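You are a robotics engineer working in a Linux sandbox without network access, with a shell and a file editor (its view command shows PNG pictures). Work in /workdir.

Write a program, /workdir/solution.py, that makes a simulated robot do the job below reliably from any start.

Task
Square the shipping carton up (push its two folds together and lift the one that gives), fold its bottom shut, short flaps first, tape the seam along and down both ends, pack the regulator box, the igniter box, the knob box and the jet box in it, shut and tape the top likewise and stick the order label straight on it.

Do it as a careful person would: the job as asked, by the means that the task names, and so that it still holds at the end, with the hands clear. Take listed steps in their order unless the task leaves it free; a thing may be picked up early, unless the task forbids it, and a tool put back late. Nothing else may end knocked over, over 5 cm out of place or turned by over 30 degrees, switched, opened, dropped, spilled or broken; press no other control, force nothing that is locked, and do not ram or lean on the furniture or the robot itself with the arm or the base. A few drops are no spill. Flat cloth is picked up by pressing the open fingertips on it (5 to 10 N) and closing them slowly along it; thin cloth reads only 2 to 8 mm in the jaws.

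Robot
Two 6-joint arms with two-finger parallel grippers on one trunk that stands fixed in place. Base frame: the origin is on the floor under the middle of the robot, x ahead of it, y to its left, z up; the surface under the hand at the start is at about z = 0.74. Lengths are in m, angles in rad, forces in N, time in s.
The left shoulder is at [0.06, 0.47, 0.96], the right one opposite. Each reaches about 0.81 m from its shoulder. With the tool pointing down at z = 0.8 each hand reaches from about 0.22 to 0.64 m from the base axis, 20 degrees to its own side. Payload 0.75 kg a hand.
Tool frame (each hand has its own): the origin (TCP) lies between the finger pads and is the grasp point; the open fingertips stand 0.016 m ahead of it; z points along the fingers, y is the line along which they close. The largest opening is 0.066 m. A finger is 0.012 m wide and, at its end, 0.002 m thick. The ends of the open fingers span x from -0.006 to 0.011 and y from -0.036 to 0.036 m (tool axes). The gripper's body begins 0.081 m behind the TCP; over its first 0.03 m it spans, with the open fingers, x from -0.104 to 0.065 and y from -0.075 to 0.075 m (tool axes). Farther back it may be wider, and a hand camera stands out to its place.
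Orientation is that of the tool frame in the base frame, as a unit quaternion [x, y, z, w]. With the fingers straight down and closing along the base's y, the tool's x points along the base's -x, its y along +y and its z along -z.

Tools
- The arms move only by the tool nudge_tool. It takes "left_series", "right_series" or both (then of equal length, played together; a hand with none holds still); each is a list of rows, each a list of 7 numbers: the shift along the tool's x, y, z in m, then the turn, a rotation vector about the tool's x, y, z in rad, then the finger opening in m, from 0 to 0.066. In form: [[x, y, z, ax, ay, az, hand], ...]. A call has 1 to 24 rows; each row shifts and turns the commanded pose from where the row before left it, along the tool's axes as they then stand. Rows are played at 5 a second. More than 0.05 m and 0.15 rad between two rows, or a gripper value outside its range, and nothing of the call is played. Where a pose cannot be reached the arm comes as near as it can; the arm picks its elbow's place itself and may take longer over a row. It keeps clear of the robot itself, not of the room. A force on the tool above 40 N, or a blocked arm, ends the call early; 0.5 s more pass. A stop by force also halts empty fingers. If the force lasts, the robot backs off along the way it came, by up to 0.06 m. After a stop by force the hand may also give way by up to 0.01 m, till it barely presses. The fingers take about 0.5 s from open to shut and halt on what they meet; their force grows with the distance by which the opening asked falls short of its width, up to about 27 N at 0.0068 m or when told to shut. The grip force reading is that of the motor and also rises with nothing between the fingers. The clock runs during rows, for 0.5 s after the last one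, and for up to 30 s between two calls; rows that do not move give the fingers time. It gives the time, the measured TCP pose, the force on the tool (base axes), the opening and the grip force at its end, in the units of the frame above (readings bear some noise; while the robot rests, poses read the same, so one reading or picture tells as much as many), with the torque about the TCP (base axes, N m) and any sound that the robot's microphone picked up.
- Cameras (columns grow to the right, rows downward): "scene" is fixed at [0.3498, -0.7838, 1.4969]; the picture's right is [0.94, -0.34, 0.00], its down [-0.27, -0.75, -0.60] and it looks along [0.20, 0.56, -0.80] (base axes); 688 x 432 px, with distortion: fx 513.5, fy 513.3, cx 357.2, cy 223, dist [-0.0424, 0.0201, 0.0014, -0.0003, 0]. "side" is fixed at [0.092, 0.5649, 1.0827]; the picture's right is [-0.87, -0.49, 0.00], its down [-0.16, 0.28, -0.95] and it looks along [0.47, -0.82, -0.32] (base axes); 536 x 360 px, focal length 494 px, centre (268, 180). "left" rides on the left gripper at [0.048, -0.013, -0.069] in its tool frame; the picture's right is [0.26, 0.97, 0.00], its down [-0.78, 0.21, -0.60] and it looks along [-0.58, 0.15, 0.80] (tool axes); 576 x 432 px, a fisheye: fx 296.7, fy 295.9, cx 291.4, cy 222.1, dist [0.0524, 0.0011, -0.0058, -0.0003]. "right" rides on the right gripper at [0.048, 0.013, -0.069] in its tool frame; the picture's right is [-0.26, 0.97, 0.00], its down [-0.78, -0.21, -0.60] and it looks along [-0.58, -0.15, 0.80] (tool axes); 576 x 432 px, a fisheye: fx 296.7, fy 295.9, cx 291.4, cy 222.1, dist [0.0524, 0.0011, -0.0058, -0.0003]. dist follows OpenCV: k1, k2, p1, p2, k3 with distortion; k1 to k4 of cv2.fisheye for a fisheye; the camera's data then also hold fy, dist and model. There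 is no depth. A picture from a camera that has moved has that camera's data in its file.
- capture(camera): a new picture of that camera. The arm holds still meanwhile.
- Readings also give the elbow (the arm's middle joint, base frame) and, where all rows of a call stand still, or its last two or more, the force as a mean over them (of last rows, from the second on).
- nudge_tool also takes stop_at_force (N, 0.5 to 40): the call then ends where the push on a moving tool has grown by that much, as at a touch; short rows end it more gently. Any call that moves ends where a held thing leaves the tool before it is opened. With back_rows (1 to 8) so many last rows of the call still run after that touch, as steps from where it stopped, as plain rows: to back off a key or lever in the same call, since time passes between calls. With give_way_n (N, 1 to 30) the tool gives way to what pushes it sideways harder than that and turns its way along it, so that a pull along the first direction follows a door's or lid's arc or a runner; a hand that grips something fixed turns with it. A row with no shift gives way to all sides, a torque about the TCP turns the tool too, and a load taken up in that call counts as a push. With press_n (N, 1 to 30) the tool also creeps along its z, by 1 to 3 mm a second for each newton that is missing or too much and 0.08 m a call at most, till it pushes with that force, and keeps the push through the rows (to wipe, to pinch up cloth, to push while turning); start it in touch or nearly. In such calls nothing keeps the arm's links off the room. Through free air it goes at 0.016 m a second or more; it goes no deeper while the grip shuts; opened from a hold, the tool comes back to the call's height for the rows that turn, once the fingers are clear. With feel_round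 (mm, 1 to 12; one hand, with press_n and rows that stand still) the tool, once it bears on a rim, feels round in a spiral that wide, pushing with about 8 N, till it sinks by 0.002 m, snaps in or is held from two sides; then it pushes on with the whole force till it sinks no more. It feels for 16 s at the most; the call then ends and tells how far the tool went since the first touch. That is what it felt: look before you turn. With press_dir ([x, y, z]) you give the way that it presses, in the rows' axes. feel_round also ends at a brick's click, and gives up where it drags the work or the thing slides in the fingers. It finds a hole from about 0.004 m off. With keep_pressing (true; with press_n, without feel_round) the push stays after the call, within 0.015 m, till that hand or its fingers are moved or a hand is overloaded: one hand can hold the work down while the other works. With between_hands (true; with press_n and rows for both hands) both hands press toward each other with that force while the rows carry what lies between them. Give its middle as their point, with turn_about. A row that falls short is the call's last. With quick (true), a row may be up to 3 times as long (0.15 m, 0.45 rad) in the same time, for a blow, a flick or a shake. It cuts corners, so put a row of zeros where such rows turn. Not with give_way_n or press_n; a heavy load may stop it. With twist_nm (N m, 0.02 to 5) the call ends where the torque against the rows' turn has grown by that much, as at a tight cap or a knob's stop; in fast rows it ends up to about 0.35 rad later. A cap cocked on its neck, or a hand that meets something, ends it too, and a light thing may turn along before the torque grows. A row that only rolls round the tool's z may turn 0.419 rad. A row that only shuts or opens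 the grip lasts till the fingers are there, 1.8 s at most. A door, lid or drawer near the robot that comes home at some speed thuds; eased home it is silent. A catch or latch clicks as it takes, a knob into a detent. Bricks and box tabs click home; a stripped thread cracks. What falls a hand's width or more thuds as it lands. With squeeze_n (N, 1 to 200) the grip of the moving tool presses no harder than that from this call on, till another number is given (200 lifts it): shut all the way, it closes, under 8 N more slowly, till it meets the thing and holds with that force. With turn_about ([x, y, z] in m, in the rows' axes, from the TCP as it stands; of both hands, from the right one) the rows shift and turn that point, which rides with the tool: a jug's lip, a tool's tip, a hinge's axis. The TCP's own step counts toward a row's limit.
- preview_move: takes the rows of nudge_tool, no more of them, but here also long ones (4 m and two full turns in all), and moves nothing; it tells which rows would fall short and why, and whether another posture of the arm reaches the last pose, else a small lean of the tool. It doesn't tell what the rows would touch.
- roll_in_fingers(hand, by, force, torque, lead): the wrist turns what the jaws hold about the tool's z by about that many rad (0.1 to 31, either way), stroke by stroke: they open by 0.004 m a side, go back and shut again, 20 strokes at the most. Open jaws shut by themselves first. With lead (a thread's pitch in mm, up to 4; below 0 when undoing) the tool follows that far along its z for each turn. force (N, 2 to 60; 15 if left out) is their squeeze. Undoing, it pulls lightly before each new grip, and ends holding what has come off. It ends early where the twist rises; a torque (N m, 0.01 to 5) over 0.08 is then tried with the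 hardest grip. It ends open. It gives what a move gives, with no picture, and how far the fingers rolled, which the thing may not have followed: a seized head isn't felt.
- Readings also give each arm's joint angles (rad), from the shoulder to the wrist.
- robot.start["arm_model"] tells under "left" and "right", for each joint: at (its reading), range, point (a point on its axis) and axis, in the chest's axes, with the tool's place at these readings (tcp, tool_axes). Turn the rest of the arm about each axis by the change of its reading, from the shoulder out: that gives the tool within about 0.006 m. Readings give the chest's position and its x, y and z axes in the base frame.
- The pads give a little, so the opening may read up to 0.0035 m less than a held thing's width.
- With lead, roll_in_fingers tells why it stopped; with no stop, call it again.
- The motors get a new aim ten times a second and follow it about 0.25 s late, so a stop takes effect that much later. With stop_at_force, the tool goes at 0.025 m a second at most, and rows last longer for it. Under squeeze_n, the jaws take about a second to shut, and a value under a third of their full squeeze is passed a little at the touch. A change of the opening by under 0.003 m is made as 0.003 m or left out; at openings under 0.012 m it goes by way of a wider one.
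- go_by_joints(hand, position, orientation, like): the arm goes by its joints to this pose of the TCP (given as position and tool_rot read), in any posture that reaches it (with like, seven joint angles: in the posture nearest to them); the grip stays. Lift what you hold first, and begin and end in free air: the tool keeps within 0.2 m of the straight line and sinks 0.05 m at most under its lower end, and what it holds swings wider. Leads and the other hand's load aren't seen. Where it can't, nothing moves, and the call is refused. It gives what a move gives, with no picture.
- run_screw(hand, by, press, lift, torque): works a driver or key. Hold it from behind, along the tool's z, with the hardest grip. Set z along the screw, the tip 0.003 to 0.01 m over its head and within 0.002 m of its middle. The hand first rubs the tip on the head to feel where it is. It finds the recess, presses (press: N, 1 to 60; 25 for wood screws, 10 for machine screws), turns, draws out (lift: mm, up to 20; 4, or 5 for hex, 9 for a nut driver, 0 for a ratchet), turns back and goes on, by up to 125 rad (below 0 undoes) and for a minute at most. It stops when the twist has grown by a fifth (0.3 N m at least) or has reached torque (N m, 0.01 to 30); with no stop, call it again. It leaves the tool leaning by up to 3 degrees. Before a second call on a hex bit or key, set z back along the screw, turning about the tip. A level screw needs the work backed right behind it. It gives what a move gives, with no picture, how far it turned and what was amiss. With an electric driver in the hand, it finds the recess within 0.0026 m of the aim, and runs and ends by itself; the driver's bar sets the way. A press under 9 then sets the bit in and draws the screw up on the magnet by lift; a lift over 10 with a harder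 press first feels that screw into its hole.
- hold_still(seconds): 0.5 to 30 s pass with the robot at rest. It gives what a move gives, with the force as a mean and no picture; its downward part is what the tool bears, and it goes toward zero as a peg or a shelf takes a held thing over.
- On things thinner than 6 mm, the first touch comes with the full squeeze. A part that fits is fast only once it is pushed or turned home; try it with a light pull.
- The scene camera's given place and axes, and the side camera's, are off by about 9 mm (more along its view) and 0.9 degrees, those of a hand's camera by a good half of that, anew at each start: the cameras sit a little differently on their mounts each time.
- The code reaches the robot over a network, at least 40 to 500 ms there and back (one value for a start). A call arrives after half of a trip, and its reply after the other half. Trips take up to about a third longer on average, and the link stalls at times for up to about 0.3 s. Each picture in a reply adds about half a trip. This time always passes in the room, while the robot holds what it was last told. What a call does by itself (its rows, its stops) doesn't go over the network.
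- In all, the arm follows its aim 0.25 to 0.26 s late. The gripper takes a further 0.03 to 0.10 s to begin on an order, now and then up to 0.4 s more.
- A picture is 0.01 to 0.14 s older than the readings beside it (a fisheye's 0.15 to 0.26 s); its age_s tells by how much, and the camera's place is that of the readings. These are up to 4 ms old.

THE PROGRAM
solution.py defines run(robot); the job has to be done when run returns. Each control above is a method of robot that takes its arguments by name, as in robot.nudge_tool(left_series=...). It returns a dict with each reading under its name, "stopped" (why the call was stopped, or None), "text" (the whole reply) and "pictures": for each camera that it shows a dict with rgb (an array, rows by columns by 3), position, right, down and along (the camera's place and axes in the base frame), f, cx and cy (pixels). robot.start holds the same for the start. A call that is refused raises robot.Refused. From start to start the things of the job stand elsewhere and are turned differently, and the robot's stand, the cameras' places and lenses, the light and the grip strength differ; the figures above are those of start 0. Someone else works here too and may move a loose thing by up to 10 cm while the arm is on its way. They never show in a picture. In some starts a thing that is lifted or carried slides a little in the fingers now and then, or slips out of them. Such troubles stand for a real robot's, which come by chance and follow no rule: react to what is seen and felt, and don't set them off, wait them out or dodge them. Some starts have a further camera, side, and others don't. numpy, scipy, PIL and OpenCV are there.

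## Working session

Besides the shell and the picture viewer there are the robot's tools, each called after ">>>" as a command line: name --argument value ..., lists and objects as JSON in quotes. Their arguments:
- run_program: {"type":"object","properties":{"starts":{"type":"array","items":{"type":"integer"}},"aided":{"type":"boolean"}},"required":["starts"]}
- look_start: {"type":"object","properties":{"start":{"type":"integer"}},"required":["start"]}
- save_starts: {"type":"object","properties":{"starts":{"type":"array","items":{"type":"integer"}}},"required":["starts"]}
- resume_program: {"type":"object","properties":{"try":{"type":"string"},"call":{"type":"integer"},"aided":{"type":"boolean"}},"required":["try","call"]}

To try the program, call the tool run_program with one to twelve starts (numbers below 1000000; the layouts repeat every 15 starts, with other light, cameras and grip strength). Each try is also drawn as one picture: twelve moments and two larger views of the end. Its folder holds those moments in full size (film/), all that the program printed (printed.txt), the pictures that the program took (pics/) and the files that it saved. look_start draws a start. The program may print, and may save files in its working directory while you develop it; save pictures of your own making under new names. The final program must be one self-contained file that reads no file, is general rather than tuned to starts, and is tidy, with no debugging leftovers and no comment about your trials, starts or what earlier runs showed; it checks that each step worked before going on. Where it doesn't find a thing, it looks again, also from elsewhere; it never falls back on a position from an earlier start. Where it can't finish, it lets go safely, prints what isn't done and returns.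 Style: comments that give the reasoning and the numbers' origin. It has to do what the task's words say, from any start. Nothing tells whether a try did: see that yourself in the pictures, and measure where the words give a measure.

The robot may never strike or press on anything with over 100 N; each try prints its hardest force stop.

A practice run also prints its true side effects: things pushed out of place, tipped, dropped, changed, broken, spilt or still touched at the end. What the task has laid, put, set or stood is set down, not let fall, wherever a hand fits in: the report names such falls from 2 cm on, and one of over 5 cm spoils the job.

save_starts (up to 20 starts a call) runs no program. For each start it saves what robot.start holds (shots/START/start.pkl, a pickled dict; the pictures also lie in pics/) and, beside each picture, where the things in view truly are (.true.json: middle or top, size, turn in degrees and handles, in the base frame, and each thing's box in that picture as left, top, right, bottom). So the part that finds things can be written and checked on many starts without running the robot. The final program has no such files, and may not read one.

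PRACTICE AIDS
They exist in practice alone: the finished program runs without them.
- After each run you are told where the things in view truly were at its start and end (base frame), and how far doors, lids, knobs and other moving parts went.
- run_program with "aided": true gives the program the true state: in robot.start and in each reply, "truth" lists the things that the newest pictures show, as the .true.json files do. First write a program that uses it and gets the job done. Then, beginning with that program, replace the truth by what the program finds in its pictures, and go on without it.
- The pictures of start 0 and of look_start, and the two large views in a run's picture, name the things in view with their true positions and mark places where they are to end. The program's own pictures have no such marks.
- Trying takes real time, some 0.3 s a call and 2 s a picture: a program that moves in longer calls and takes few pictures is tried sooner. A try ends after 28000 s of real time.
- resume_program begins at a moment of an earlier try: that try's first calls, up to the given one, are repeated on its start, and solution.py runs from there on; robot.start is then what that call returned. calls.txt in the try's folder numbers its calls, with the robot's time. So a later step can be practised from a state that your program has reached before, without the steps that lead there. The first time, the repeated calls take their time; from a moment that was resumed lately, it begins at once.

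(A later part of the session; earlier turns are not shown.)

```bash
cd /workdir; wc -l src/*.py; cat dev/cfg; cat src/a_head.py
```

```text
  166 src/a_head.py
  299 src/b_vision.py
  111 src/c_models.py
  370 src/d_motion.py
  118 src/e_survey.py
  217 src/f_erect.py
  123 src/g_flaps.py
  106 src/h_tape.py
  193 src/i_boxes.py
   56 src/j_label.py
   37 src/y_run.py
 1796 total
#!/bin/bash
# cfg RESUME LAST [extra files]
cd /workdir; echo "RESUME, LAST = $1, $2  #D" > /tmp/cfg.py; shift; shift; dev/build /tmp/cfg.py "$@"
"""Erect a shipping carton, tape its bottom, pack four boxes, tape its top and label it.

Lengths are in m. Angles are in degrees wherever a helper such as heading() or
turn() takes them; joint angles and rotation vectors are in rad.
"""
import re
from itertools import product

import cv2
import numpy as np
from scipy.spatial.transform import Rotation
import pickle, glob, time, os, sys  #D
np.set_printoptions(precision=3, suppress=True, linewidth=200)  #D
LOG = []  #D
def log(*a):  #D
    if not LOG: LOG.append(open('log.txt', 'w'))  #D
    print(*a, file=LOG[0], flush=True)  #D

X, Y, Z = np.eye(3)
TABLE = 0.74


class Trouble(Exception):
    """A step cannot be done or did not work."""


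# ---------------------------------------------------------------- geometry

def unit(v):
    return np.asarray(v, float) / np.linalg.norm(v)


def cos(deg):
    return np.cos(np.radians(deg))


def sin(deg):
    return np.sin(np.radians(deg))


def heading(deg):
    return np.array([cos(deg), sin(deg), 0.0])


def bearing(v):
    return np.degrees(np.arctan2(v[1], v[0]))


def wrap(deg, period=360):
    return (deg + period / 2) % period - period / 2


def level(p, z=0.0):
    return np.array([p[0], p[1], z])


def left_of(v):
    return np.array([-v[1], v[0], 0.0])


def rot(w):
    return cv2.Rodrigues(np.asarray(w, float))[0]


def turn(axis, deg):
    return rot(axis * np.radians(deg))


def rotvec(R):
    return Rotation.from_matrix(R).as_rotvec()


def frame(along, closing, bulge=np.zeros(3)):
    """Tool axes with the fingers pointing 'along' and shutting along 'closing'.
    With 'bulge', the hand's bulky side (the depth camera, on its -x) is turned that way."""
    z = unit(along)
    y = unit(closing - z * (closing @ z))
    if np.cross(y, z) @ bulge > 0:
        y = -y
    return np.column_stack([np.cross(y, z), y, z])


def tipped(point, R, gap=0.0, side=np.zeros(3)):
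    """Tool pose that puts the fingertips (16 mm ahead of the TCP) at a point.
    With open jaws and a 'side', it is the tip of the finger on that side."""
    return point - R @ [0, np.sign(R[:, 1] @ side) * gap / 2, 0.016], R


def offset(pose, shift=0.0, back=0.0):
    """A pose shifted, and drawn back along the fingers."""
    return pose[0] + shift - pose[1][:, 2] * back, pose[1]


def between(a, b, step=0.02, twist=0.09, count=None):
    """Evenly spaced poses after pose a, up to pose b."""
    w = rotvec(a[1].T @ b[1])
    count = count or int(max(1, np.ceil(np.linalg.norm(b[0] - a[0]) / step), np.ceil(np.linalg.norm(w) / twist)))
    return [(a[0] + (b[0] - a[0]) * s, a[1] @ rot(w * s)) for s in np.arange(1, count + 1) / count]


def through(poses, step=0.02, twist=0.09):
    return [poses[0]] + [p for a, b in zip(poses, poses[1:]) for p in between(a, b, step, twist)]


def cuboid(low, high):
    """The six faces of a box, as corners (6, 4, 3)."""
    corners = np.array([[(low, high)[i >> k & 1][k] for k in range(3)] for i in range(8)], float)
    return corners[[[0, 1, 3, 2], [4, 5, 7, 6], [0, 1, 5, 4], [2, 3, 7, 6], [0, 2, 6, 4], [1, 3, 7, 5]]]


# -------------------------------------------------------------- kinematics
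# Link lengths, the upper arm's bend and the joint ranges are those of
# robot.start["arm_model"]. The third of the seven joint readings never moves
# and is left out; the left arm mirrors the right one.

UPPER, FORE, HAND, BEND = 0.3058, 0.3000, 0.1997, 0.196
SHOULDER = {"left": np.array([0.06, 0.47, 0.96]), "right": np.array([0.06, -0.47, 0.96])}
MIRROR = {"left": np.array([-1, 1, 1, -1, 1, -1.0]), "right": np.ones(6)}
RANGE = np.array([[-3.054, 3.054], [-1.815, 1.222], [0.035, 3.106], [-3.054, 3.054], [-1.833, 2.199], [-3.054, 3.054]])
FLANGE = np.column_stack([-Z, Y, X])


def links(side, q):
    """Elbow, wrist, TCP and tool axes at joint angles q."""
    q = q * MIRROR[side]
    R = rot(Z * q[0])
    elbow = SHOULDER[side] + R @ rot(Y * (q[1] + BEND))[:, 2] * UPPER
    R = R @ rot(Y * (q[1] + q[2] - np.pi / 2))
    wrist = elbow + R[:, 0] * FORE
    R = R @ rot(X * q[3]) @ rot(Y * q[4]) @ rot(X * q[5])
    return elbow, wrist, wrist + R[:, 0] * HAND, R @ FLANGE


def forward(side, q):
    return links(side, q)[2:]


def inverse(side, pose):
    """The elbow-up postures that reach a pose: none, or one for each way the wrist can bend."""
    w = pose[0] - pose[1][:, 2] * HAND - SHOULDER[side]
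    d = np.linalg.norm(w)
    if not 0.1 < d < UPPER + FORE - 0.001:
        return []
    q1 = np.arctan2(w[1], w[0])
    q2 = np.arccos(w[2] / d) - np.arccos((UPPER**2 + d * d - FORE**2) / (2 * UPPER * d)) - BEND
    q3 = np.pi + BEND - np.arccos((UPPER**2 + FORE**2 - d * d) / (2 * UPPER * FORE))
    M = (rot(Z * q1) @ rot(Y * (q2 + q3 - np.pi / 2))).T @ pose[1] @ FLANGE.T
    found = [np.array([q1, q2, q3, np.arctan2(s * M[1, 0], -s * M[2, 0]), s * np.arccos(np.clip(M[0, 0], -1, 1)),
                       np.arctan2(s * M[0, 1], s * M[0, 2])]) * MIRROR[side] for s in (1, -1)]
    return [q for q in found if np.all((q > RANGE[:, 0]) & (q < RANGE[:, 1]))]


def nearest(side, pose, q):
    return min(inverse(side, pose), key=lambda k: np.abs(k - q).sum(), default=None)


def advance(side, q, pose, splits=4):
    """The posture in which the hand arrives at a pose by the straight way from posture q; None if it would have to jump."""
    end = nearest(side, pose, q)
    if end is None or np.abs(end - q).max() < 0.5:
        return end
    if splits:
        q = advance(side, q, between(forward(side, q), pose, count=2)[0], splits - 1)
        return None if q is None else advance(side, q, pose, splits - 1)
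    return None
```

```bash
cd /workdir; cat src/b_vision.py src/c_models.py
```

```text
# ------------------------------------------------------------------ vision
# Only the hand cameras are used: they can be put wherever the view is good.
# Each thing is a model of known size whose outline is fitted to colour edges.

def soft(x):
    return 1 / (1 + np.exp(-np.clip(x, -30, 30)))


def tones(rgb):
    """Log ratios R/G and G/B, which shade leaves alone, and the log brightness."""
    c = np.log(rgb + 4)
    return np.stack([c[..., 0] - c[..., 1], c[..., 1] - c[..., 2], c.max(-1)], -1)


def sample(image, pixels):
    """Interpolated values at any array of pixel places; zero outside the picture."""
    flat = pixels.reshape(-1, 2).astype(np.float32)
    sheet = np.resize(flat, (len(flat) // 1000 + 1, 1000, 2))
    values = cv2.remap(image, sheet, None, cv2.INTER_LINEAR).reshape(-1, *image.shape[2:])
    return values[:len(flat)].reshape(*pixels.shape[:-1], *image.shape[2:])


def grid(xs, ys, z):
    return np.stack(np.broadcast_arrays(np.asarray(xs)[:, None], np.asarray(ys)[None, :], z), -1)


# Colours as log ratios (R/G, G/B) less those of the table top, which takes out the
# light and the camera's cast, each with the distance it may stray off that hue.
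COLOURS = {"card": (0.18, 0.16, 0.07), "tape": (0.40, 0.50, 0.10), "paper": (-0.05, -0.18, 0.07),
           "blue": (-0.22, -0.50, 0.12), "red": (0.65, 0.07, 0.13), "green": (-0.36, 0.09, 0.12),
           "yellow": (0.12, 0.58, 0.10)}


class Shot:
    """A picture from a hand's fisheye camera, with the joint angles it was taken at."""

    def __init__(self, arm, picture):
        self.arm, self.q = arm, arm.q.copy()
        self.focal = np.array([picture["f"], picture["fy"]])
        self.centre = np.array([picture["cx"], picture["cy"]])
        self.dist = picture["dist"]
        U, _, V = np.linalg.svd(np.column_stack([picture[k] for k in ("right", "down", "along")]))
        p, R = forward(arm.side, self.q)
        self.mount = R.T @ (picture["position"] - p), R.T @ U @ V
        self.slack = np.zeros(3)
        self.rgb = cv2.GaussianBlur(picture["rgb"].astype(np.float32), (0, 0), 0.8)
        tone = tones(cv2.GaussianBlur(self.rgb, (0, 0), 0.8))
        self.tone = tone - self.table_tone(tone).astype(np.float32)
        # The robot is nearly black: less than 0.4 of the table's brightness.
        self.lit = soft((self.tone[..., 2] + 0.9) / 0.08)
        self.maps = {}

    def table_tone(self, tone):
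        """Tone of the table top, the brightest yellowish surface in the working area."""
        seen = sample(tone, self.pixels(grid(np.arange(0.31, 0.62, 0.005), np.arange(-0.6, 0.25, 0.005), TABLE)))
        seen = seen[seen[..., 2] > 3.5]
        known = self.arm.table_tone
        if known is not None:
            seen = seen[np.linalg.norm(seen[:, :2] - known[:2], axis=1) < 0.1]
            if len(seen) < 300:
                return np.append(known[:2], np.percentile(tone[..., 2], 95))
        if not len(seen):
            raise Trouble("the table is not in view")
        green = seen[:, 2] - np.maximum(seen[:, 0], 0)
        found = np.median(seen[green >= np.percentile(green, 85 if known is None else 50)], axis=0)
        if known is None:
            self.arm.table_tone = found
        return found

    def camera(self):
        """True place and axes of the camera, by the arm's calibration."""
        p, R = forward(self.arm.side, self.q + self.arm.offset)
        error = self.arm.mount_error
        return p + R @ (self.mount[0] + error[3:]), rot(self.slack) @ R @ rot(error[:3]) @ self.mount[1]

    def bent(self, angle):
        k, a = self.dist, np.minimum(angle**2, 2.2)
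        return angle * (1 + a * (k[0] + a * (k[1] + a * (k[2] + a * k[3]))))

    def pixels(self, points):
        p, R = self.camera()
        v = (points - p) @ R
        r = np.hypot(v[..., 0], v[..., 1]) + 1e-12
        return v[..., :2] * (self.bent(np.arctan2(r, v[..., 2])) / r)[..., None] * self.focal + self.centre

    def rays(self, pixels):
        m = (pixels - self.centre) / self.focal
        r = np.linalg.norm(m, axis=-1, keepdims=True) + 1e-12
        angles = np.linspace(0, 1.6, 200)
        a = np.interp(r, self.bent(angles), angles)
        return np.concatenate([m / r * np.sin(a), np.cos(a)], -1) @ self.camera()[1].T

    def colour(self, name):
        """For each pixel, how surely (0 to 1) it has this colour."""
        if name not in self.maps:
            a, b, bright = np.moveaxis(self.tone, -1, 0)
            if name == "table":
                like = soft((0.07 - np.hypot(a, b)) / 0.012) * soft((bright + 0.7) / 0.08)
            else:
                ca, cb, stray = COLOURS[name]
                size = np.hypot(ca, cb)
                along, off = (a * ca + b * cb) / size**2, np.abs(a * cb - b * ca) / size
                floor = -0.45 if name == "paper" else -1.3
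                like = (soft((along - 0.5) / 0.1) * soft((stray * (1 + 0.5 * np.maximum(along, 0)) - off) / 0.015)
                        * soft((bright - floor) / 0.08))
            self.maps[name] = like.astype(np.float32)
        return self.maps[name]

    def share(self, name, points):
        """Of those points that the robot does not hide: the share with this colour, and their count."""
        pixels = self.pixels(points)
        seen = sample(self.lit, pixels) > 0.5
        return (sample(self.colour(name), pixels)[seen] > 0.5).mean() if seen.any() else 0.0, seen.sum()

    def outline(self, thing, pose=None):
        """Which of a thing's edge points lie on its outline here, their pixels and outward normals."""
        rim = self.pixels(thing.rim(pose))
        mask = np.zeros(self.lit.shape, np.uint8)
        for face in np.round(np.clip(rim, -2000, 2000) * 8).astype(np.int32):
            cv2.fillPoly(mask, [face.reshape(-1, 2)], 255, shift=3)
        along = np.gradient(rim, axis=2)
        normal = (along / (np.linalg.norm(along, axis=-1, keepdims=True) + 1e-9))[..., ::-1] * [1, -1]
        ahead, behind = sample(mask, rim + 2 * normal) > 127, sample(mask, rim - 2 * normal) > 127
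        good = (ahead != behind) & (rim > 4).all(-1) & (rim < np.array(mask.shape[::-1]) - 5).all(-1)
        good[:, :, [0, -1]] = False
        index, rim = np.flatnonzero(good), rim.reshape(-1, 2)
        index = index[np.unique(np.round(rim[index] / 4), axis=0, return_index=True)[1]]
        return index, rim[index], np.where(ahead[..., None], -normal, normal).reshape(-1, 2)[index]

    def straddle(self, thing, width, pose=None):
        """Points (2, n, 3) that lie 'width' inside and outside a thing's outline; 60 pairs at the most."""
        index, pixels, normals = self.outline(thing, pose)
        thin = slice(None, None, len(index) // 60 + 1)
        points = thing.rim(pose).reshape(-1, 3)[index[thin]]
        out = self.rays(pixels[thin] + normals[thin]) - self.rays(pixels[thin])
        out *= width / np.linalg.norm(out, axis=1, keepdims=True)
        return np.array([points - out, points + out])

    def contrast(self, thing, pairs):
        """For sets of such points: the share of pairs with the thing's colour inside and another outside."""
        if pairs.shape[2] < 8:
            return np.zeros(len(pairs))
        pixels, own = self.pixels(pairs), self.colour(thing.colour)
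        other = (1 - own) * (1 if thing.colour == "paper" else self.lit)
        return (sample(own, pixels[:, 0]) * sample(other, pixels[:, 1])).sum(1) / max(pairs.shape[2], 30)

    def edges(self, thing, pixels, normals, reach):
        """Along each normal: the offset in pixels at which the thing's colour ends, and how clearly."""
        steps, rows = np.arange(-reach - 5, reach + 6), np.arange(len(pixels))
        line = pixels[:, None] + normals[:, None] * steps[:, None]
        own, rgb = sample(self.colour(thing.colour), line), sample(self.rgb, line)

        def mean(values, first, last):
            return np.mean([values[:, 5 + d:6 + d + 2 * reach] for d in range(first, last + 1)], axis=0)

        jump = mean(rgb, -3, -2) - mean(rgb, 2, 3)
        size = np.linalg.norm(jump, axis=-1)
        score = mean(own, -4, -2) * (1 - mean(own, 2, 5)) * size / (size + 10) * (1 - 0.3 * (steps[5:-5] / reach)**2)
        if thing.colour != "paper":  # An edge against black is a finger, except on the black label feeder.
            score *= mean(sample(self.lit, line), 3, 5)
        best = score.argmax(1)
        profile = np.einsum("nkc,nc->nk", rgb[rows[:, None], best[:, None] + np.arange(1, 10)], jump[rows, best])
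        slope = np.maximum(-np.diff(profile), 0)**3 + 1e-9
        return steps[5 + best] + slope @ (np.arange(8) - 3.5) / slope.sum(1), score[rows, best]


class Thing:
    """A model made of flat faces. Its pose is x, y, a heading in degrees and any further shape values."""

    def __init__(self, name, colour, shape, pose, z=TABLE, detail=12, bulk=np.zeros((0, 4, 3))):
        self.name, self.colour, self.shape, self.z, self.detail = name, colour, shape, z, detail
        self.pose, self.bulk = np.array(pose, float), bulk   # bulk: parts of other colours

    @property
    def centre(self):
        return level(self.pose, self.z)

    @property
    def axes(self):
        return turn(Z, self.pose[2])

    def faces(self, pose=None):
        pose = self.pose if pose is None else pose
        return self.shape(*pose[3:]) @ turn(Z, pose[2]).T + level(pose, self.z)

    def solid(self):
        return np.concatenate([self.faces(), self.bulk @ self.axes.T + self.centre])

    def rim(self, pose=None):
        faces, s = self.faces(pose), np.linspace(0, 1, self.detail)[:, None]
        return faces[:, :, None] * (1 - s) + np.roll(faces, -1, 1)[:, :, None] * s


def seek(shots, thing, span, swing, step):
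    """Try poses within 'span' and 'swing' of the present one and keep the one with the best contrast."""
    radius = np.linalg.norm(thing.shape(*thing.pose[3:])[..., :2], axis=-1).max()
    shifts = np.arange(-round(span / step), round(span / step) + 1) * step
    shifts = grid(shifts, shifts, 0).reshape(-1, 1, 1, 3)
    best, start = (0, thing.pose), thing.pose
    for angle in np.linspace(-swing, swing, 2 * int(np.ceil(np.radians(swing) * radius / step)) + 1):
        pose = start + np.eye(len(start))[2] * angle
        score = sum(shot.contrast(thing, shot.straddle(thing, 0.8 * step, pose) + shifts) for shot in shots)
        if score.max() > best[0]:
            best = score.max(), pose + np.pad(shifts[score.argmax(), 0, 0, :2], (0, len(pose) - 2))
    thing.pose = best[1]
    return best[0]


def align(shot, things):
    """Turn a camera whose arm is not yet calibrated (it may be 7 degrees off) onto the known things."""
    place, axes = shot.camera()
    tilts = np.radians(np.arange(-7, 7.1))
    turns = np.array(list(product(tilts, tilts, tilts[1::2]))) @ axes.T
    matrices = Rotation.from_rotvec(turns).as_matrix()[:, None]
    score = sum(shot.contrast(t, place + (shot.straddle(t, 0.016 * np.linalg.norm(t.centre - place)) - place) @ matrices)
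                for t in things)
    if np.max(score) > 0.3:
        shot.slack[:] = turns[score.argmax()]
    return np.max(score) > 0.3


def adjust(pairs, unknowns, reaches=(8, 4, 3)):
    """Move the unknowns until each thing's outline lies on the edges in its shots.

    pairs: (shot, thing). unknowns: (array to change in place, its likely value, its spread).
    Returns for each pair the count of points that fit and the count that the robot does not hide."""
    slots = [(array, i, np.broadcast_to(likely, array.shape)[i], np.broadcast_to(spread, array.shape)[i])
             for array, likely, spread in unknowns for i in range(len(array))]
    for reach in reaches:
        rows, misfit, tally = [np.eye(len(slots))], [[(a[i] - likely) / spread for a, i, likely, spread in slots]], []
        for shot, thing in pairs:
            index, pixels, normals = shot.outline(thing)
            if len(index) < 8:
                tally.append((0, 0))
                continue
            offset, clear = shot.edges(thing, pixels, normals, reach)
            fits = (clear > 0.2) & (np.abs(offset) < 2)
            tally.append((fits.sum(), (fits | (sample(shot.lit, pixels - 3 * normals) > 0.5)).sum()))
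            # Errors of neighbouring points go together, so each counts as good to 3 pixels only.
            weight = np.sqrt(clear * (clear > 0.2) / (1 + (3 * offset / reach)**2)) / 3
            slopes = np.zeros((len(index), len(slots)))
            for j, (array, i, _, spread) in enumerate(slots):
                if any(array is a for a in (thing.pose, shot.slack, shot.arm.offset, shot.arm.mount_error)):
                    array[i] += 1e-3 * spread
                    slopes[:, j] = ((shot.pixels(thing.rim().reshape(-1, 3)[index]) - pixels) * normals).sum(1) / 1e-3
                    array[i] -= 1e-3 * spread
            rows.append(slopes * weight[:, None])
            misfit.append(-offset * weight)
        change = np.linalg.lstsq(np.vstack(rows), -np.concatenate(misfit), rcond=None)[0]
        for (array, i, _, spread), d in zip(slots, change):
            array[i] += d * spread
    return np.array(tally)


def loose(thing):
    """A thing's pose as an unknown for adjust(), hardly tied to its present value."""
    return thing.pose, thing.pose.copy(), [0.03, 0.03, 15, 4, 6, 6, 6, 6][:len(thing.pose)]


def refine(shots, thing, reaches=(8, 4, 3)):
    """Fit a thing's pose. Returns the share of its visible outline that fits, and how many points do."""
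    fits, shown = adjust([(shot, thing) for shot in shots], [loose(thing)], reaches).sum(0)
    return fits / max(shown, 1), fits


def find(shots, thing, zone, swing):
    """Look for a thing anywhere in a zone (x from, to, y from, to): where its colour is densest,
    the outline is tried. Returns what refine() gives for the best place."""
    faces = thing.shape(*thing.pose[3:])
    low, high = faces.min((0, 1)), faces.max((0, 1))
    size, middle, start = (high - low)[:2].min(), (low + high) / 2, thing.pose.copy()
    points = grid(np.arange(*zone[:2], 0.005), np.arange(*zone[2:], 0.005), thing.z + middle[2])
    votes = sum(sample(shot.colour(thing.colour), shot.pixels(points)) for shot in shots)
    votes = cv2.GaussianBlur(votes, (0, 0), 0.35 * size / 0.005, borderType=cv2.BORDER_CONSTANT)
    best = (0, 0), start
    for _ in range(3):
        peak = points.reshape(-1, 3)[votes.argmax()]
        if votes.max() < 0.08 or best[0][0] > 0.7:
            break
        votes[np.linalg.norm(points - peak, axis=-1) < 0.6 * size] = 0
        thing.pose = np.append((peak - turn(Z, start[2]) @ middle)[:2], start[2:])
        step = np.clip(size / 16, 0.004, 0.012)
        seek(shots, thing, 5 * step, swing, step)
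        best = max(best, (refine(shots, thing, (12, 8, 4, 3) if step > 0.006 else (6, 4, 3)), thing.pose.copy()), key=lambda b: b[0][0] * b[0][1])
    thing.pose = best[1]
    return best[0]


def calibrate(shots, things, slack):
    """Fit the arms' joint offsets, their cameras' mounts and the things' poses to all shots at once.

    The spreads are the robot's stated errors. Each shot may turn by 'slack' (rad) on its own account."""
    arms = list(dict.fromkeys(shot.arm for shot in shots))
    unknowns = ([(arm.offset, 0, np.radians([0.7, 0.5, 0.5, 2.5, 2.5, 2.5])) for arm in arms]
                + [(arm.mount_error, 0, [0.008] * 3 + [0.0035] * 3) for arm in arms]
                + [(shot.slack, 0, slack) for shot in shots if slack] + [loose(thing) for thing in things])
    return adjust(list(product(shots, things)), unknowns, (10, 6) if slack > 0.005 else (5, 3)).reshape(len(shots), -1, 2)


# ------------------------------------------------------- the things' shapes
# Half sizes of the carton: 0.24 x 0.17 inside, of 3.5 mm card. The long flaps hinge
# one thickness further out than the short ones, so that they close over them.

HALF_LONG, HALF_SHORT, CARD, FLAP = 0.12, 0.085, 0.0035, 0.085
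HINGE_LONG, HINGE_SHORT = 0.0505, 0.047   # from the middle of the walls


def sleeve(angle, lower, upper):
    """Faces of the carton's tube, whose short walls stand at 'angle' to the long ones.

    x runs along the long walls and z along the tube; the origin is its middle. 'lower' and 'upper'
    give how far the flaps at each end are folded inward, for the walls at -y, +x, +y and -x."""
    w = heading(angle) * HALF_SHORT
    corners = [X * HALF_LONG * i + w * j for i, j in ((-1, -1), (1, -1), (1, 1), (-1, 1))]
    faces = []
    for k in range(4):
        a, b = corners[k], corners[(k + 1) % 4]
        along, hinge = unit(b - a), (HINGE_LONG, HINGE_SHORT)[k % 2]
        out = -left_of(along)
        for skin in (0, CARD):
            faces.append([p + out * skin + Z * hinge * s for p, s in ((a, -1), (b, -1), (b, 1), (a, 1))])
            for s, fold in ((-1, lower[k]), (1, upper[k])):
                root = out * skin * cos(fold) + Z * s * (hinge + skin * sin(fold))
                tip = root + (Z * s * cos(fold) - out * sin(fold)) * FLAP
                c, d = a + along * 0.002, b - along * 0.002
                faces.append([c + root, d + root, d + tip, c + tip])
    return np.array(faces)


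def lying(angle):
    """The tube on a long wall; the origin lies under the middle of that wall."""
    faces = sleeve(angle, [0] * 4, [0] * 4) + heading(angle) * HALF_SHORT + Y * CARD
    return faces[..., [0, 2, 1]]


def flat_carton(pose=(0, 0, -90)):
    """The carton as it comes: the folded tube gapes by 2 degrees. Its heading points to the right."""
    faces = lying(2)
    return Thing("carton", "card", lambda: faces, pose, detail=24)


class Carton(Thing):
    """The squared carton: upright on its shut bottom, or bottom up on the edges of its top flaps.
    After place and heading, its pose holds the walls' angle and the folds of the four upper flaps.

    t runs along the seam toward the robot's left, v across it, away from the robot."""

    def __init__(self, upright, place, course, angle=90, flaps=(0, 0, 0, 0)):
        self.upright = upright
        super().__init__("carton", "card", self.sides, [*place[:2], course, angle, *flaps],
                         TABLE + HINGE_LONG + (0.002 if upright else FLAP), detail=20)

    def sides(self, angle, *upper):
        return sleeve(angle, [90 * self.upright] * 4, upper)

    @property
    def t(self):
        return heading(self.pose[2])

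    @property
    def v(self):
        return -left_of(self.t)

    def at(self, along=0.0, across=0.0, up=0.0):
        """A point measured from the middle of the shut upper face."""
        return (self.centre + self.t * along - heading(self.pose[2] + self.pose[3]) * across
                + Z * (HINGE_LONG + 0.0025 + up))


BOXES = {"regulator box": ("blue", (0.090, 0.055, 0.038)), "igniter box": ("red", (0.085, 0.045, 0.030)),
         "knob box": ("green", (0.052, 0.052, 0.038)), "jet box": ("yellow", (0.050, 0.040, 0.026))}


class Box(Thing):
    """One of the boxes to pack. Its heading is that of its longer side."""

    def __init__(self, name):
        colour, self.size = BOXES[name]
        self.symmetry = 90 if self.size[0] == self.size[1] else 180
        super().__init__(name, colour, self.sides, [0, 0, 0])

    def sides(self):
        return cuboid(np.multiply(self.size, (-0.5, -0.5, 0)), np.multiply(self.size, (0.5, 0.5, 1)))


LABEL_HALF, LABEL_Z = np.array([0.057, 0.038]), 0.815


def label_shape():
    return np.array([[[i * LABEL_HALF[0], j * LABEL_HALF[1], 0] for i, j in ((-1, -1), (1, -1), (1, 1), (-1, 1))]])


# The label lies on a black feeder and sticks out of its front by 24 mm.
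FEEDER = cuboid((-0.033, -0.06, TABLE - LABEL_Z), (0.085, 0.06, 0))

# The tape gun lying on its side; x runs from the handle to the head. Only the red parts,
# the handle and the face of the roll's hub, are fitted.
GUN_HALF, HUB = 0.029, np.array([0.035, 0.011, 0.025])
ROLLER = np.array([0.1415, -0.0505, 0])   # the pressing roller, 12 mm in radius
GUN_RED = np.concatenate([cuboid((-0.152, -0.026, -0.015), (-0.028, -0.006, 0.014)),
                          [[HUB] + [HUB + heading(a + 22.5 * k) * 0.038 for k in range(3)] for a in range(0, 360, 45)]])
GUN_BULK = np.concatenate([cuboid((-0.019, -0.043, -GUN_HALF), (0.089, 0.065, GUN_HALF)),
                           cuboid((0.08, -0.063, -GUN_HALF), (0.154, -0.01, GUN_HALF))])

# What is always there: the table and the instruction board
# (an A3 sheet that leans back by 30 degrees), taken as near as the carton leaves room for.
ROOM = np.array([[[0.2, -1, TABLE], [1, -1, TABLE], [1, 1, TABLE], [0.2, 1, TABLE]],
                 [[0.64, -0.5, TABLE], [0.64, 0.0, TABLE], [0.79, 0.0, 1.0], [0.79, -0.5, 1.0]]])
```

```bash
cd /workdir; cat src/d_motion.py
```

```text
# ------------------------------------------------------------------ motion

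OPEN = 0.066
REACH = 0.595   # shoulder to wrist; the arm is straight at 0.606 and weak near it
REST = np.array([-0.1, -0.5, 1.7, 0, 1.3, 0])   # hand drawn in, high, on its own side

# The hand as balls (x, y, z, radius in the tool frame), after the robot's description:
# the fingers' rail, the depth camera on -x, the fisheye on +x, the motor and the wrist.
BODY = np.array([[0, y, -0.098, 0.02] for y in (-0.055, -0.028, 0, 0.028, 0.055)]
                + [[-0.082, 0, -0.112, 0.028], [-0.045, 0, -0.115, 0.02], [0.044, 0, -0.072, 0.024],
                   [0.04, 0, -0.105, 0.022], [0, 0, -0.135, 0.035], [0, 0, -0.17, 0.04]])
FINGER = np.array([[0, 0.001, 0.011, 0.005], [0, 0.002, 0, 0.006], [0, 0.005, -0.015, 0.008],
                   [0, 0.009, -0.035, 0.012], [0, 0.014, -0.06, 0.018]])


def hand_balls(pose, gap, load=None):
    finger = FINGER + [0, gap / 2, 0, 0]
    balls = np.vstack([BODY, finger, finger * [1, -1, 1, 1], *(load or ())])
    return np.column_stack([pose[0] + balls[:, :3] @ pose[1].T, balls[:, 3]])


def clearance(balls, faces):
    """Least distance from any ball to any of the (rectangular) faces."""
    offset = balls[:, None, :3] - faces[:, 0]
    for edge in (faces[:, 1] - faces[:, 0], faces[:, 3] - faces[:, 0]):
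        share = np.clip((offset * edge).sum(-1) / ((edge * edge).sum(-1) + 1e-12), 0, 1)
        offset = offset - share[..., None] * edge
    return (np.linalg.norm(offset, axis=-1) - balls[:, 3:]).min()


def spacing(balls, others):
    return (np.linalg.norm(balls[:, None, :3] - others[:, :3], axis=-1) - balls[:, 3:] - others[:, 3]).min()


def body_clearance(balls):
    """Least distance to the robot's base plate and the arms' feet. The robot halts a hand 6 mm short of them."""
    plate = np.hypot(np.maximum(balls[:, 0] - 0.18, 0), np.maximum(balls[:, 2] - 0.835, 0)) - balls[:, 3]
    return min(plate.min(), spacing(balls, np.array([[*level(p, 0.85), 0.11] for p in SHOULDER.values()])))


def friction_band(side, q):
    """Reading less command at which each joint comes to rest, after turning up and after turning down.

    Friction sets the band's width; the shoulder also sags, the more the farther the hand is out."""
    _, wrist, tcp, _ = links(side, q)
    out = np.linalg.norm(level((wrist + tcp) / 2 - SHOULDER[side])) - 0.39
    middle = np.array([0, 0.2 + 3.2 * out, -0.1, 0, 0.15, 0])
    half = np.array([0.17, 1.0 + 1.4 * out, 0.45, 0.2, 0.25, 0.22])
    return np.radians([middle - half, middle + half])


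class Arm:
    """One arm. All poses are true ones: the joints' readings plus the offsets that survey() finds."""

    def __init__(self, side):
        self.side, self.sign = side, 1 if side == "left" else -1
        self.offset, self.mount_error, self.table_tone = np.zeros(6), np.zeros(6), None
        self.grip, self.load = OPEN, None   # load: what the hand holds, as balls in the tool frame
        self.way = np.zeros(6, int)   # for each joint: 1 if it last turned downward

    def read(self, reply):
        self.q = np.delete(reply[self.side + "_joint angles"], 2)
        self.gap = reply[self.side + "_finger_gap"]
        self.force = np.array(reply[self.side + "_contact_force"])

    @property
    def pose(self):
        return forward(self.side, self.q + self.offset)

    @property
    def aim(self):
        """Where the hand was last meant to be. What it presses on keeps it from there."""
        return forward(self.side, self.aim_q + self.offset)

    def postures(self, poses, start=None):
        """The ways to pass through all poses without a jump, each as an array of joint readings."""
        if max(np.linalg.norm(p - R[:, 2] * HAND - SHOULDER[self.side]) for p, R in poses) > REACH + 0.008 * (start is not None):
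            return []
        if start is None and any(p[0] < 0.36 and body_clearance(hand_balls((p, R), OPEN)) < 0.014 for p, R in poses):
            return []
        found = []
        for q in inverse(self.side, poses[0]) if start is None else [start + self.offset]:
            chain = []
            for pose in poses:
                q = advance(self.side, q, pose)
                if q is None:
                    break
                chain.append(q - self.offset)
            else:
                margin = 0.06 * (start is None)
                if np.all((chain > RANGE[:, 0] + margin) & (chain < RANGE[:, 1] - margin)):
                    found.append(np.array(chain))
        return found

    def reaches(self, poses):
        """Whether the arm can follow the poses with its wrist well bent forward. Near straight, it whirls."""
        return any(chain[:, 4].min() > 0.25 for chain in self.postures(poses))

    def eased(self, pose):
        """The pose, leaned about its fingertips toward the shoulder just as far as the arm's reach requires."""
        tips = offset(pose, back=-0.016)[0]
        axis = unit(np.cross(pose[1][:, 2], tips - SHOULDER[self.side]))
        for lean in np.arange(0, 45, 0.5):
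            leaned = tipped(tips, turn(axis, lean) @ pose[1])
            if np.linalg.norm(offset(leaned, back=HAND)[0] - SHOULDER[self.side]) < REACH - 0.012:
                return leaned
        return pose

    def balls(self, q):
        elbow, wrist, tcp, R = links(self.side, q + self.offset)
        forearm = [[*(wrist + (elbow - wrist) * s), 0.04] for s in np.linspace(0, 1, 6)]
        return np.vstack([hand_balls((tcp, R), self.grip, self.load), forearm])

    def rows(self, chain):
        """Rows for nudge_tool that lead along joint postures, with the friction allowed for."""
        rows = []
        for q in chain:
            moved = np.abs(q - self.aim_q) > 0.0015
            self.way = np.where(moved, q < self.aim_q, self.way)
            self.aim_q = np.where(moved, q, self.aim_q)
            p, R = forward(self.side, q - friction_band(self.side, q)[self.way, range(6)])
            shift, spin = self.sent[1].T @ (p - self.sent[0]), rotvec(self.sent[1].T @ R)
            shift *= min(1, 0.049 / (np.linalg.norm(shift) + 1e-12))
            spin *= min(1, 0.148 / (np.linalg.norm(spin) + 1e-12))
            self.sent = self.sent[0] + self.sent[1] @ shift, self.sent[1] @ rot(spin)
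            rows.append([*map(float, shift), *map(float, spin), float(self.grip)])
        return rows

    def restart(self):
        """Take the reading as the command, as the robot does after a stop."""
        self.aim_q, self.sent = self.q.copy(), forward(self.side, self.q)

    def settle(self, before):
        """After a move in free air the joints that moved lie at the edge of their friction band.
        Counting from there makes the next move take out whatever miss is left."""
        band, sent = friction_band(self.side, self.q), nearest(self.side, self.sent, self.q)
        lag = np.clip(self.q - (self.q if sent is None else sent), *band)
        lag = np.where((self.q - before) * (1 - 2 * self.way) > 0.006, band[self.way, range(6)], lag)
        self.aim_q, self.sent = self.q.copy(), forward(self.side, self.q - lag)


class Stopped(Trouble):
    """The robot ended a move early."""


class Rig:
    """Both arms, and the things that they have to keep clear of."""

    def __init__(self, robot):
        self.robot, self.things = robot, {}
        self.left, self.right = self.arms = Arm("left"), Arm("right")
        self.truth = {}  #D
        self.call("hold_still", seconds=0.5)
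        for arm in self.arms:
            arm.restart()

    def call(self, name, **arguments):
        reply = getattr(self.robot, name)(**arguments)
        self.debug(reply)  #D
        if "left_joint angles" in reply:
            for arm in self.arms:
                arm.read(reply)
        return reply

    def play(self, chains, touching=()):
        """Lead arms along joint postures, together; the other arm holds still."""
        before = {arm: arm.q.copy() for arm in chains}
        first, stops, count = 0, 0, max(map(len, chains.values())) + 1
        while first < count:
            steps = range(first, min(first + 24, count))
            series = {arm.side + "_series": arm.rows([chains[arm][min(i, len(chains[arm]) - 1)] for i in steps])
                      if arm in chains else [[0.0] * 6 + [float(arm.grip)]] * len(steps) for arm in self.arms}
            reply = self.call("nudge_tool", **series)
            stop = reply["stopped"] or "out of reach" in reply["text"] and "a pose was out of reach"
            first += len(steps)
            if stop:
                self.report(chains, reply)  #D
                log(*[l[:300] for l in reply["text"].split("\n") if "reach" in l or "stopped" in l], [a.q.round(2) for a in chains])  #D
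                for arm in self.arms:
                    arm.restart()
                # The robot also stops when a flap that merely slid between the fingers comes out of them,
                # and when friction in the joints adds to an intended push and the sum reads 40 N.
                row, stops = re.search(r"row (\d+)", stop), stops + 1
                slid = "left the tool" in stop and all(arm.load is None for arm in self.arms)
                pushed = "force" in stop and touching
                if not row or stops > 3 or not (slid or pushed):
                    raise Stopped(stop)
                first = steps[0] + int(row[1]) + (4 if pushed else 0)
        self.report(chains, reply)  #D
        for arm in chains:
            if arm not in touching:
                arm.settle(before[arm])

    def follow(self, paths, touching=()):
        """Lead hands along equally many poses, a row to each; more where a joint would have to turn fast."""
        for _ in range(4):
            paths = {arm: path if arm.load is not None or arm.postures(path, arm.aim_q) else list(map(arm.eased, path))
                     for arm, path in paths.items()}
            chains = {arm: arm.postures(path, arm.aim_q) for arm, path in paths.items()}
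            if not all(chains.values()):
                log("NO CHAIN", [(a.side, a.aim_q, p[0][0], p[-1][0]) for a, p in paths.items() if not chains[a]])  #D
                raise Trouble("a hand cannot follow its path")
            fast = np.max([np.abs(np.diff([arm.aim_q, *chains[arm][0]], axis=0)).max(1) for arm in paths], axis=0) > 0.25
            if not fast.any():
                break
            paths = {arm: [p for a, b, more in zip([arm.aim] + path, path, fast) for p in between(a, b, count=1 + more)]
                     for arm, path in paths.items()}
        self.play({arm: chain[0] for arm, chain in chains.items()}, touching)

    def go(self, goals, step=0.02, touching=(), exact=False):
        """Move hands straight to poses. With 'exact', a miss of over 2 mm is taken out afterwards."""
        count = max(len(between(arm.aim, goal, step)) for arm, goal in goals.items())
        self.follow({arm: between(arm.aim, goal, count=count) for arm, goal in goals.items()}, touching)
        if exact and any(np.linalg.norm(arm.pose[0] - goal[0]) > 0.002 for arm, goal in goals.items()):
            self.go(goals, step, touching)

    def shift(self, moves, **how):
        self.go({arm: (arm.aim[0] + move, arm.aim[1]) for arm, move in moves.items()}, **how)

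    def jaws(self, gaps):
        for arm, gap in gaps.items():
            arm.grip = gap
        reply = self.call("nudge_tool", **{arm.side + "_series": [[0.0] * 6 + [float(arm.grip)]] * 3 for arm in self.arms})
        log("jaws", [(a.side[0], round(a.gap * 1000, 1)) for a in gaps], reply["stopped"] or "")  #D
        if reply["stopped"]:
            for arm in self.arms:
                arm.restart()

    def grasp(self, arm, name, thinnest, thickest, load=()):
        """Shut the jaws and check by their opening that the thing is between them."""
        self.jaws({arm: 0})
        if not thinnest <= arm.gap <= thickest:
            raise Trouble(f"the {name} was not gripped")
        arm.load = list(load)

    def release(self, arm, gap):
        arm.load = None
        self.jaws({arm: min(gap, OPEN)})

    def faces(self, *skip):
        return np.concatenate([ROOM] + [t.solid() for t in self.things.values() if t not in skip])

    def other(self, arm):
        return self.arms[arm is self.left]

    def room(self, arm):
        """A function that gives how far this arm, in a posture, is from the things and the other arm."""
        faces, others = self.faces(), self.other(arm).balls(self.other(arm).q)

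        def free(q):
            balls = arm.balls(q)
            return min(clearance(balls, faces), spacing(balls, others), body_clearance(balls))
        return free

    def travel(self, arm, goal):
        """Go to a posture through free air, joint by joint, arching over or round what is in the way."""
        if spacing(arm.balls(goal), self.other(arm).balls(self.other(arm).q)) < 0.015:
            self.rest(self.other(arm))
        start, free = arm.aim_q, self.room(arm)
        s = np.linspace(0, 1, 25)
        need = np.minimum(0.03, np.minimum(free(start) + 0.2 * s, free(goal) + 0.2 * (1 - s)) - 0.004)
        best = -np.inf, None
        for arch in sorted(product((0, -0.3), np.arange(0, -0.9, -0.1), (0, 0.3, -0.3)), key=np.linalg.norm):
            def path(s, arch=arch):
                return start + np.outer(s, goal - start) + np.outer(np.sin(np.pi * s), [*arch, 0, 0, 0])
            margin = min(min(free(q) - n, q[2] - 0.4 + 1e-3, 3 - q[2]) for q, n in zip(path(s), need))
            best = max(best, (margin, path), key=lambda b: b[0])
            if margin >= 0:
                break
        log("travel", arm.side, goal.round(1), np.round(arch, 1), round(best[0], 3))  #D
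        if best[0] < -0.025:
            raise Trouble(f"no free way for the {arm.side} arm")
        fine = best[1](np.linspace(0, 1, 121))
        poses = [forward(arm.side, q) for q in fine]
        cost = np.cumsum([0] + [max(np.linalg.norm(b[0] - a[0]) / 0.035, np.linalg.norm(rotvec(a[1].T @ b[1])) / 0.13,
                                    np.abs(k - q).max() / 0.15) for a, b, q, k in zip(poses, poses[1:], fine, fine[1:])])
        marks = np.linspace(0, cost[-1], int(cost[-1]) + 3)[1:]
        self.play({arm: best[1](np.interp(marks, cost + np.arange(121) * 1e-9, np.linspace(0, 1, 121)))})
        if np.abs(arm.q - goal).max() > 0.3:
            raise Trouble(f"the {arm.side} arm ended in another posture")

    def choose(self, arm, options):
        """Of options (cost, poses, tag), take the cheapest that the arm can follow.
        Returns its tag and the posture to begin in. A wrist bent backward counts extra."""
        best = np.inf, None, None
        for cost, poses, tag in sorted(options, key=lambda option: option[0]):
            if cost >= best[0]:
                break
            for chain in arm.postures(through(poses, 0.03, 0.15)):
                total = cost + 0.02 * np.abs(chain[0] - arm.q).sum() + 0.5 * (chain[0][4] < 0) + (np.abs(chain[:, 4]).min() < 0.2)
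                best = min(best, (total, tag, chain[0]), key=lambda b: b[0])
        if best[2] is None:
            raise Trouble(f"the {arm.side} hand cannot reach")
        return best[1:]

    def approach(self, arm, options, gap):
        """Choose among options, go to the first pose with the jaws at 'gap', and return the tag."""
        tag, q = self.choose(arm, options)
        arm.grip = gap
        self.travel(arm, q)
        return tag

    def rest(self, *arms):
        for arm in arms:
            if np.abs(arm.q - REST).max() > 0.1:
                self.travel(arm, REST)

    def look(self, arm):
        """A picture from where the hand is, once the soft joints have come to rest."""
        self.call("hold_still", seconds=0.5)
        picture = self.call("capture", camera=arm.side)["pictures"][arm.side]
        self.keep(arm, picture)  #D
        return Shot(arm, picture)

    def view(self, arm, eye, target, roll=0):
        """A picture of a target from about 'eye', with the hand rolled about so far from its easy posture."""
        arm.grip = OPEN
        free, options = self.room(arm), []
        # The fingers fill the picture's lower half, so the target is put 13 degrees above the middle.
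        own = frame([-0.39, 0.1 * arm.sign, 0.914], Y)
        for back, extra in product((0, 0.04, 0.08, 0.12), (0, 25, -25, 50, -50)):
            place = eye + unit(SHOULDER[arm.side] + Z * 0.2 - eye) * back
            gaze = unit(target - place)
            R = turn(gaze, roll + extra) @ frame(gaze, left_of(place - SHOULDER[arm.side])) @ own.T
            pose = place - R @ [0.048, -0.013 * arm.sign, -0.069], R
            options += [(back + abs(extra) / 500, q[0]) for q in arm.postures([pose]) if q[0][4] > 0.2]
        for _, q in sorted(options, key=lambda option: option[0]):
            if free(q) > 0.025:
                self.travel(arm, q)
                return self.look(arm)
        raise Trouble(f"the {arm.side} camera finds no place to look from")

    def debug(self, r):  #D
        self.clock = r.get("clock", getattr(self, "clock", 0))  #D
        self.now = {t["name"].replace("shipping carton ", "").replace("shipping ", ""): t for t in r.get("truth", [])} or getattr(self, "now", {})  #D
        self.truth.update(self.now)  #D
        for l in r["text"].split("\n"):  #D
            if l.startswith("heard"): log("   ", l[:100])  #D
    def report(self, chains, r):  #D
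        for a in chains:  #D
            log(round(self.clock), a.side[0], a.pose[0], "miss", ((a.pose[0] - a.aim[0]) * 1000).round(), np.degrees(rotvec(a.pose[1] @ a.aim[1].T)).round(), "F", a.force.round(), "g", round(a.gap * 1000, 1), (r["stopped"] or "")[:90], "SHORT" * ("out of reach" in r["text"]))  #D
    def state(self, tag=""):  #D
        t = self.now; c = t.get("carton")  #D
        s = " ".join(f"{''.join(w[0] for w in k.split())}={v['now']:.0f}" for k, v in sorted(t.items()) if "now" in v and abs(v["now"]) > 1.5 and k != "back wall")  #D
        if c: log("   >>", tag, c["centre"], c["yaw"], c["tilt"], s, *[(t[k]["centre"], t[k]["yaw"], t[k]["tilt"]) for k in t if k == tag])  #D
    def save(self, name):  #D
        things = {k: (t.pose, t.z, getattr(t, "upright", None)) for k, t in self.things.items()}  #D
        rest = {k: v for k, v in self.__dict__.items() if k not in ("robot", "things", "left", "right", "arms")}  #D
        pickle.dump((things, rest, [a.__dict__ for a in self.arms]), open(f"state_{name}.pkl", "wb")); log("SAVED", name, "clock", self.clock)  #D
    def resume(self):  #D
        if not RESUME: return 0  #D
        found = [pickle.load(open(f, "rb")) for run in RESUME[0].split() for f in glob.glob(f"/workdir/runs/{run}*/state_{RESUME[1]}.pkl")]  #D
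        things, rest, arms = min(found, key=lambda d: abs(d[1]["clock"] - self.clock) + 10 * np.abs(d[2][0]["q"] - self.left.q).sum() + 10 * np.abs(d[2][1]["q"] - self.right.q).sum())  #D
        if abs(rest["clock"] - self.clock) > 4: raise SystemExit(f"wrong call: clock {self.clock} for {rest['clock']}")  #D
        self.__dict__.update(rest)  #D
        for a, d in zip(self.arms, arms): a.__dict__.update(d); a.load = a.load if a.grip == 0 and a.gap > 0.002 else None  #D
        self.things = rebuild(things)  #D
        return RESUME[2] if len(RESUME) > 2 else RESUME[1] + 1  #D
    def keep(self, arm, picture):  #D
        self.count = getattr(self, "count", 0) + 1  #D
        log("shot", self.count, arm.side, arm.q.round(2))  #D
        pickle.dump(dict(side=arm.side, q=arm.q.copy(), pic=picture, truth=self.now, offset=arm.offset, mount=arm.mount_error, tone=arm.table_tone, things={k: (t.pose, t.z, getattr(t, 'upright', None)) for k, t in self.things.items()}), open(f"shot_{self.count:03d}.pkl", "wb"))  #D
def rebuild(things):  #D
    out, fresh = {}, {e[0].name: e[0] for e in wanted()}  #D
    for k, (pose, z, upright) in things.items():  #D
        t = fresh[k] if len(pose) == 3 else Thing("carton", "card", lying, pose, detail=20) if len(pose) == 4 else Carton(upright, pose, 0)  #D
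        t.pose, t.z, out[k] = np.array(pose), z, t  #D
    return out  #D
```

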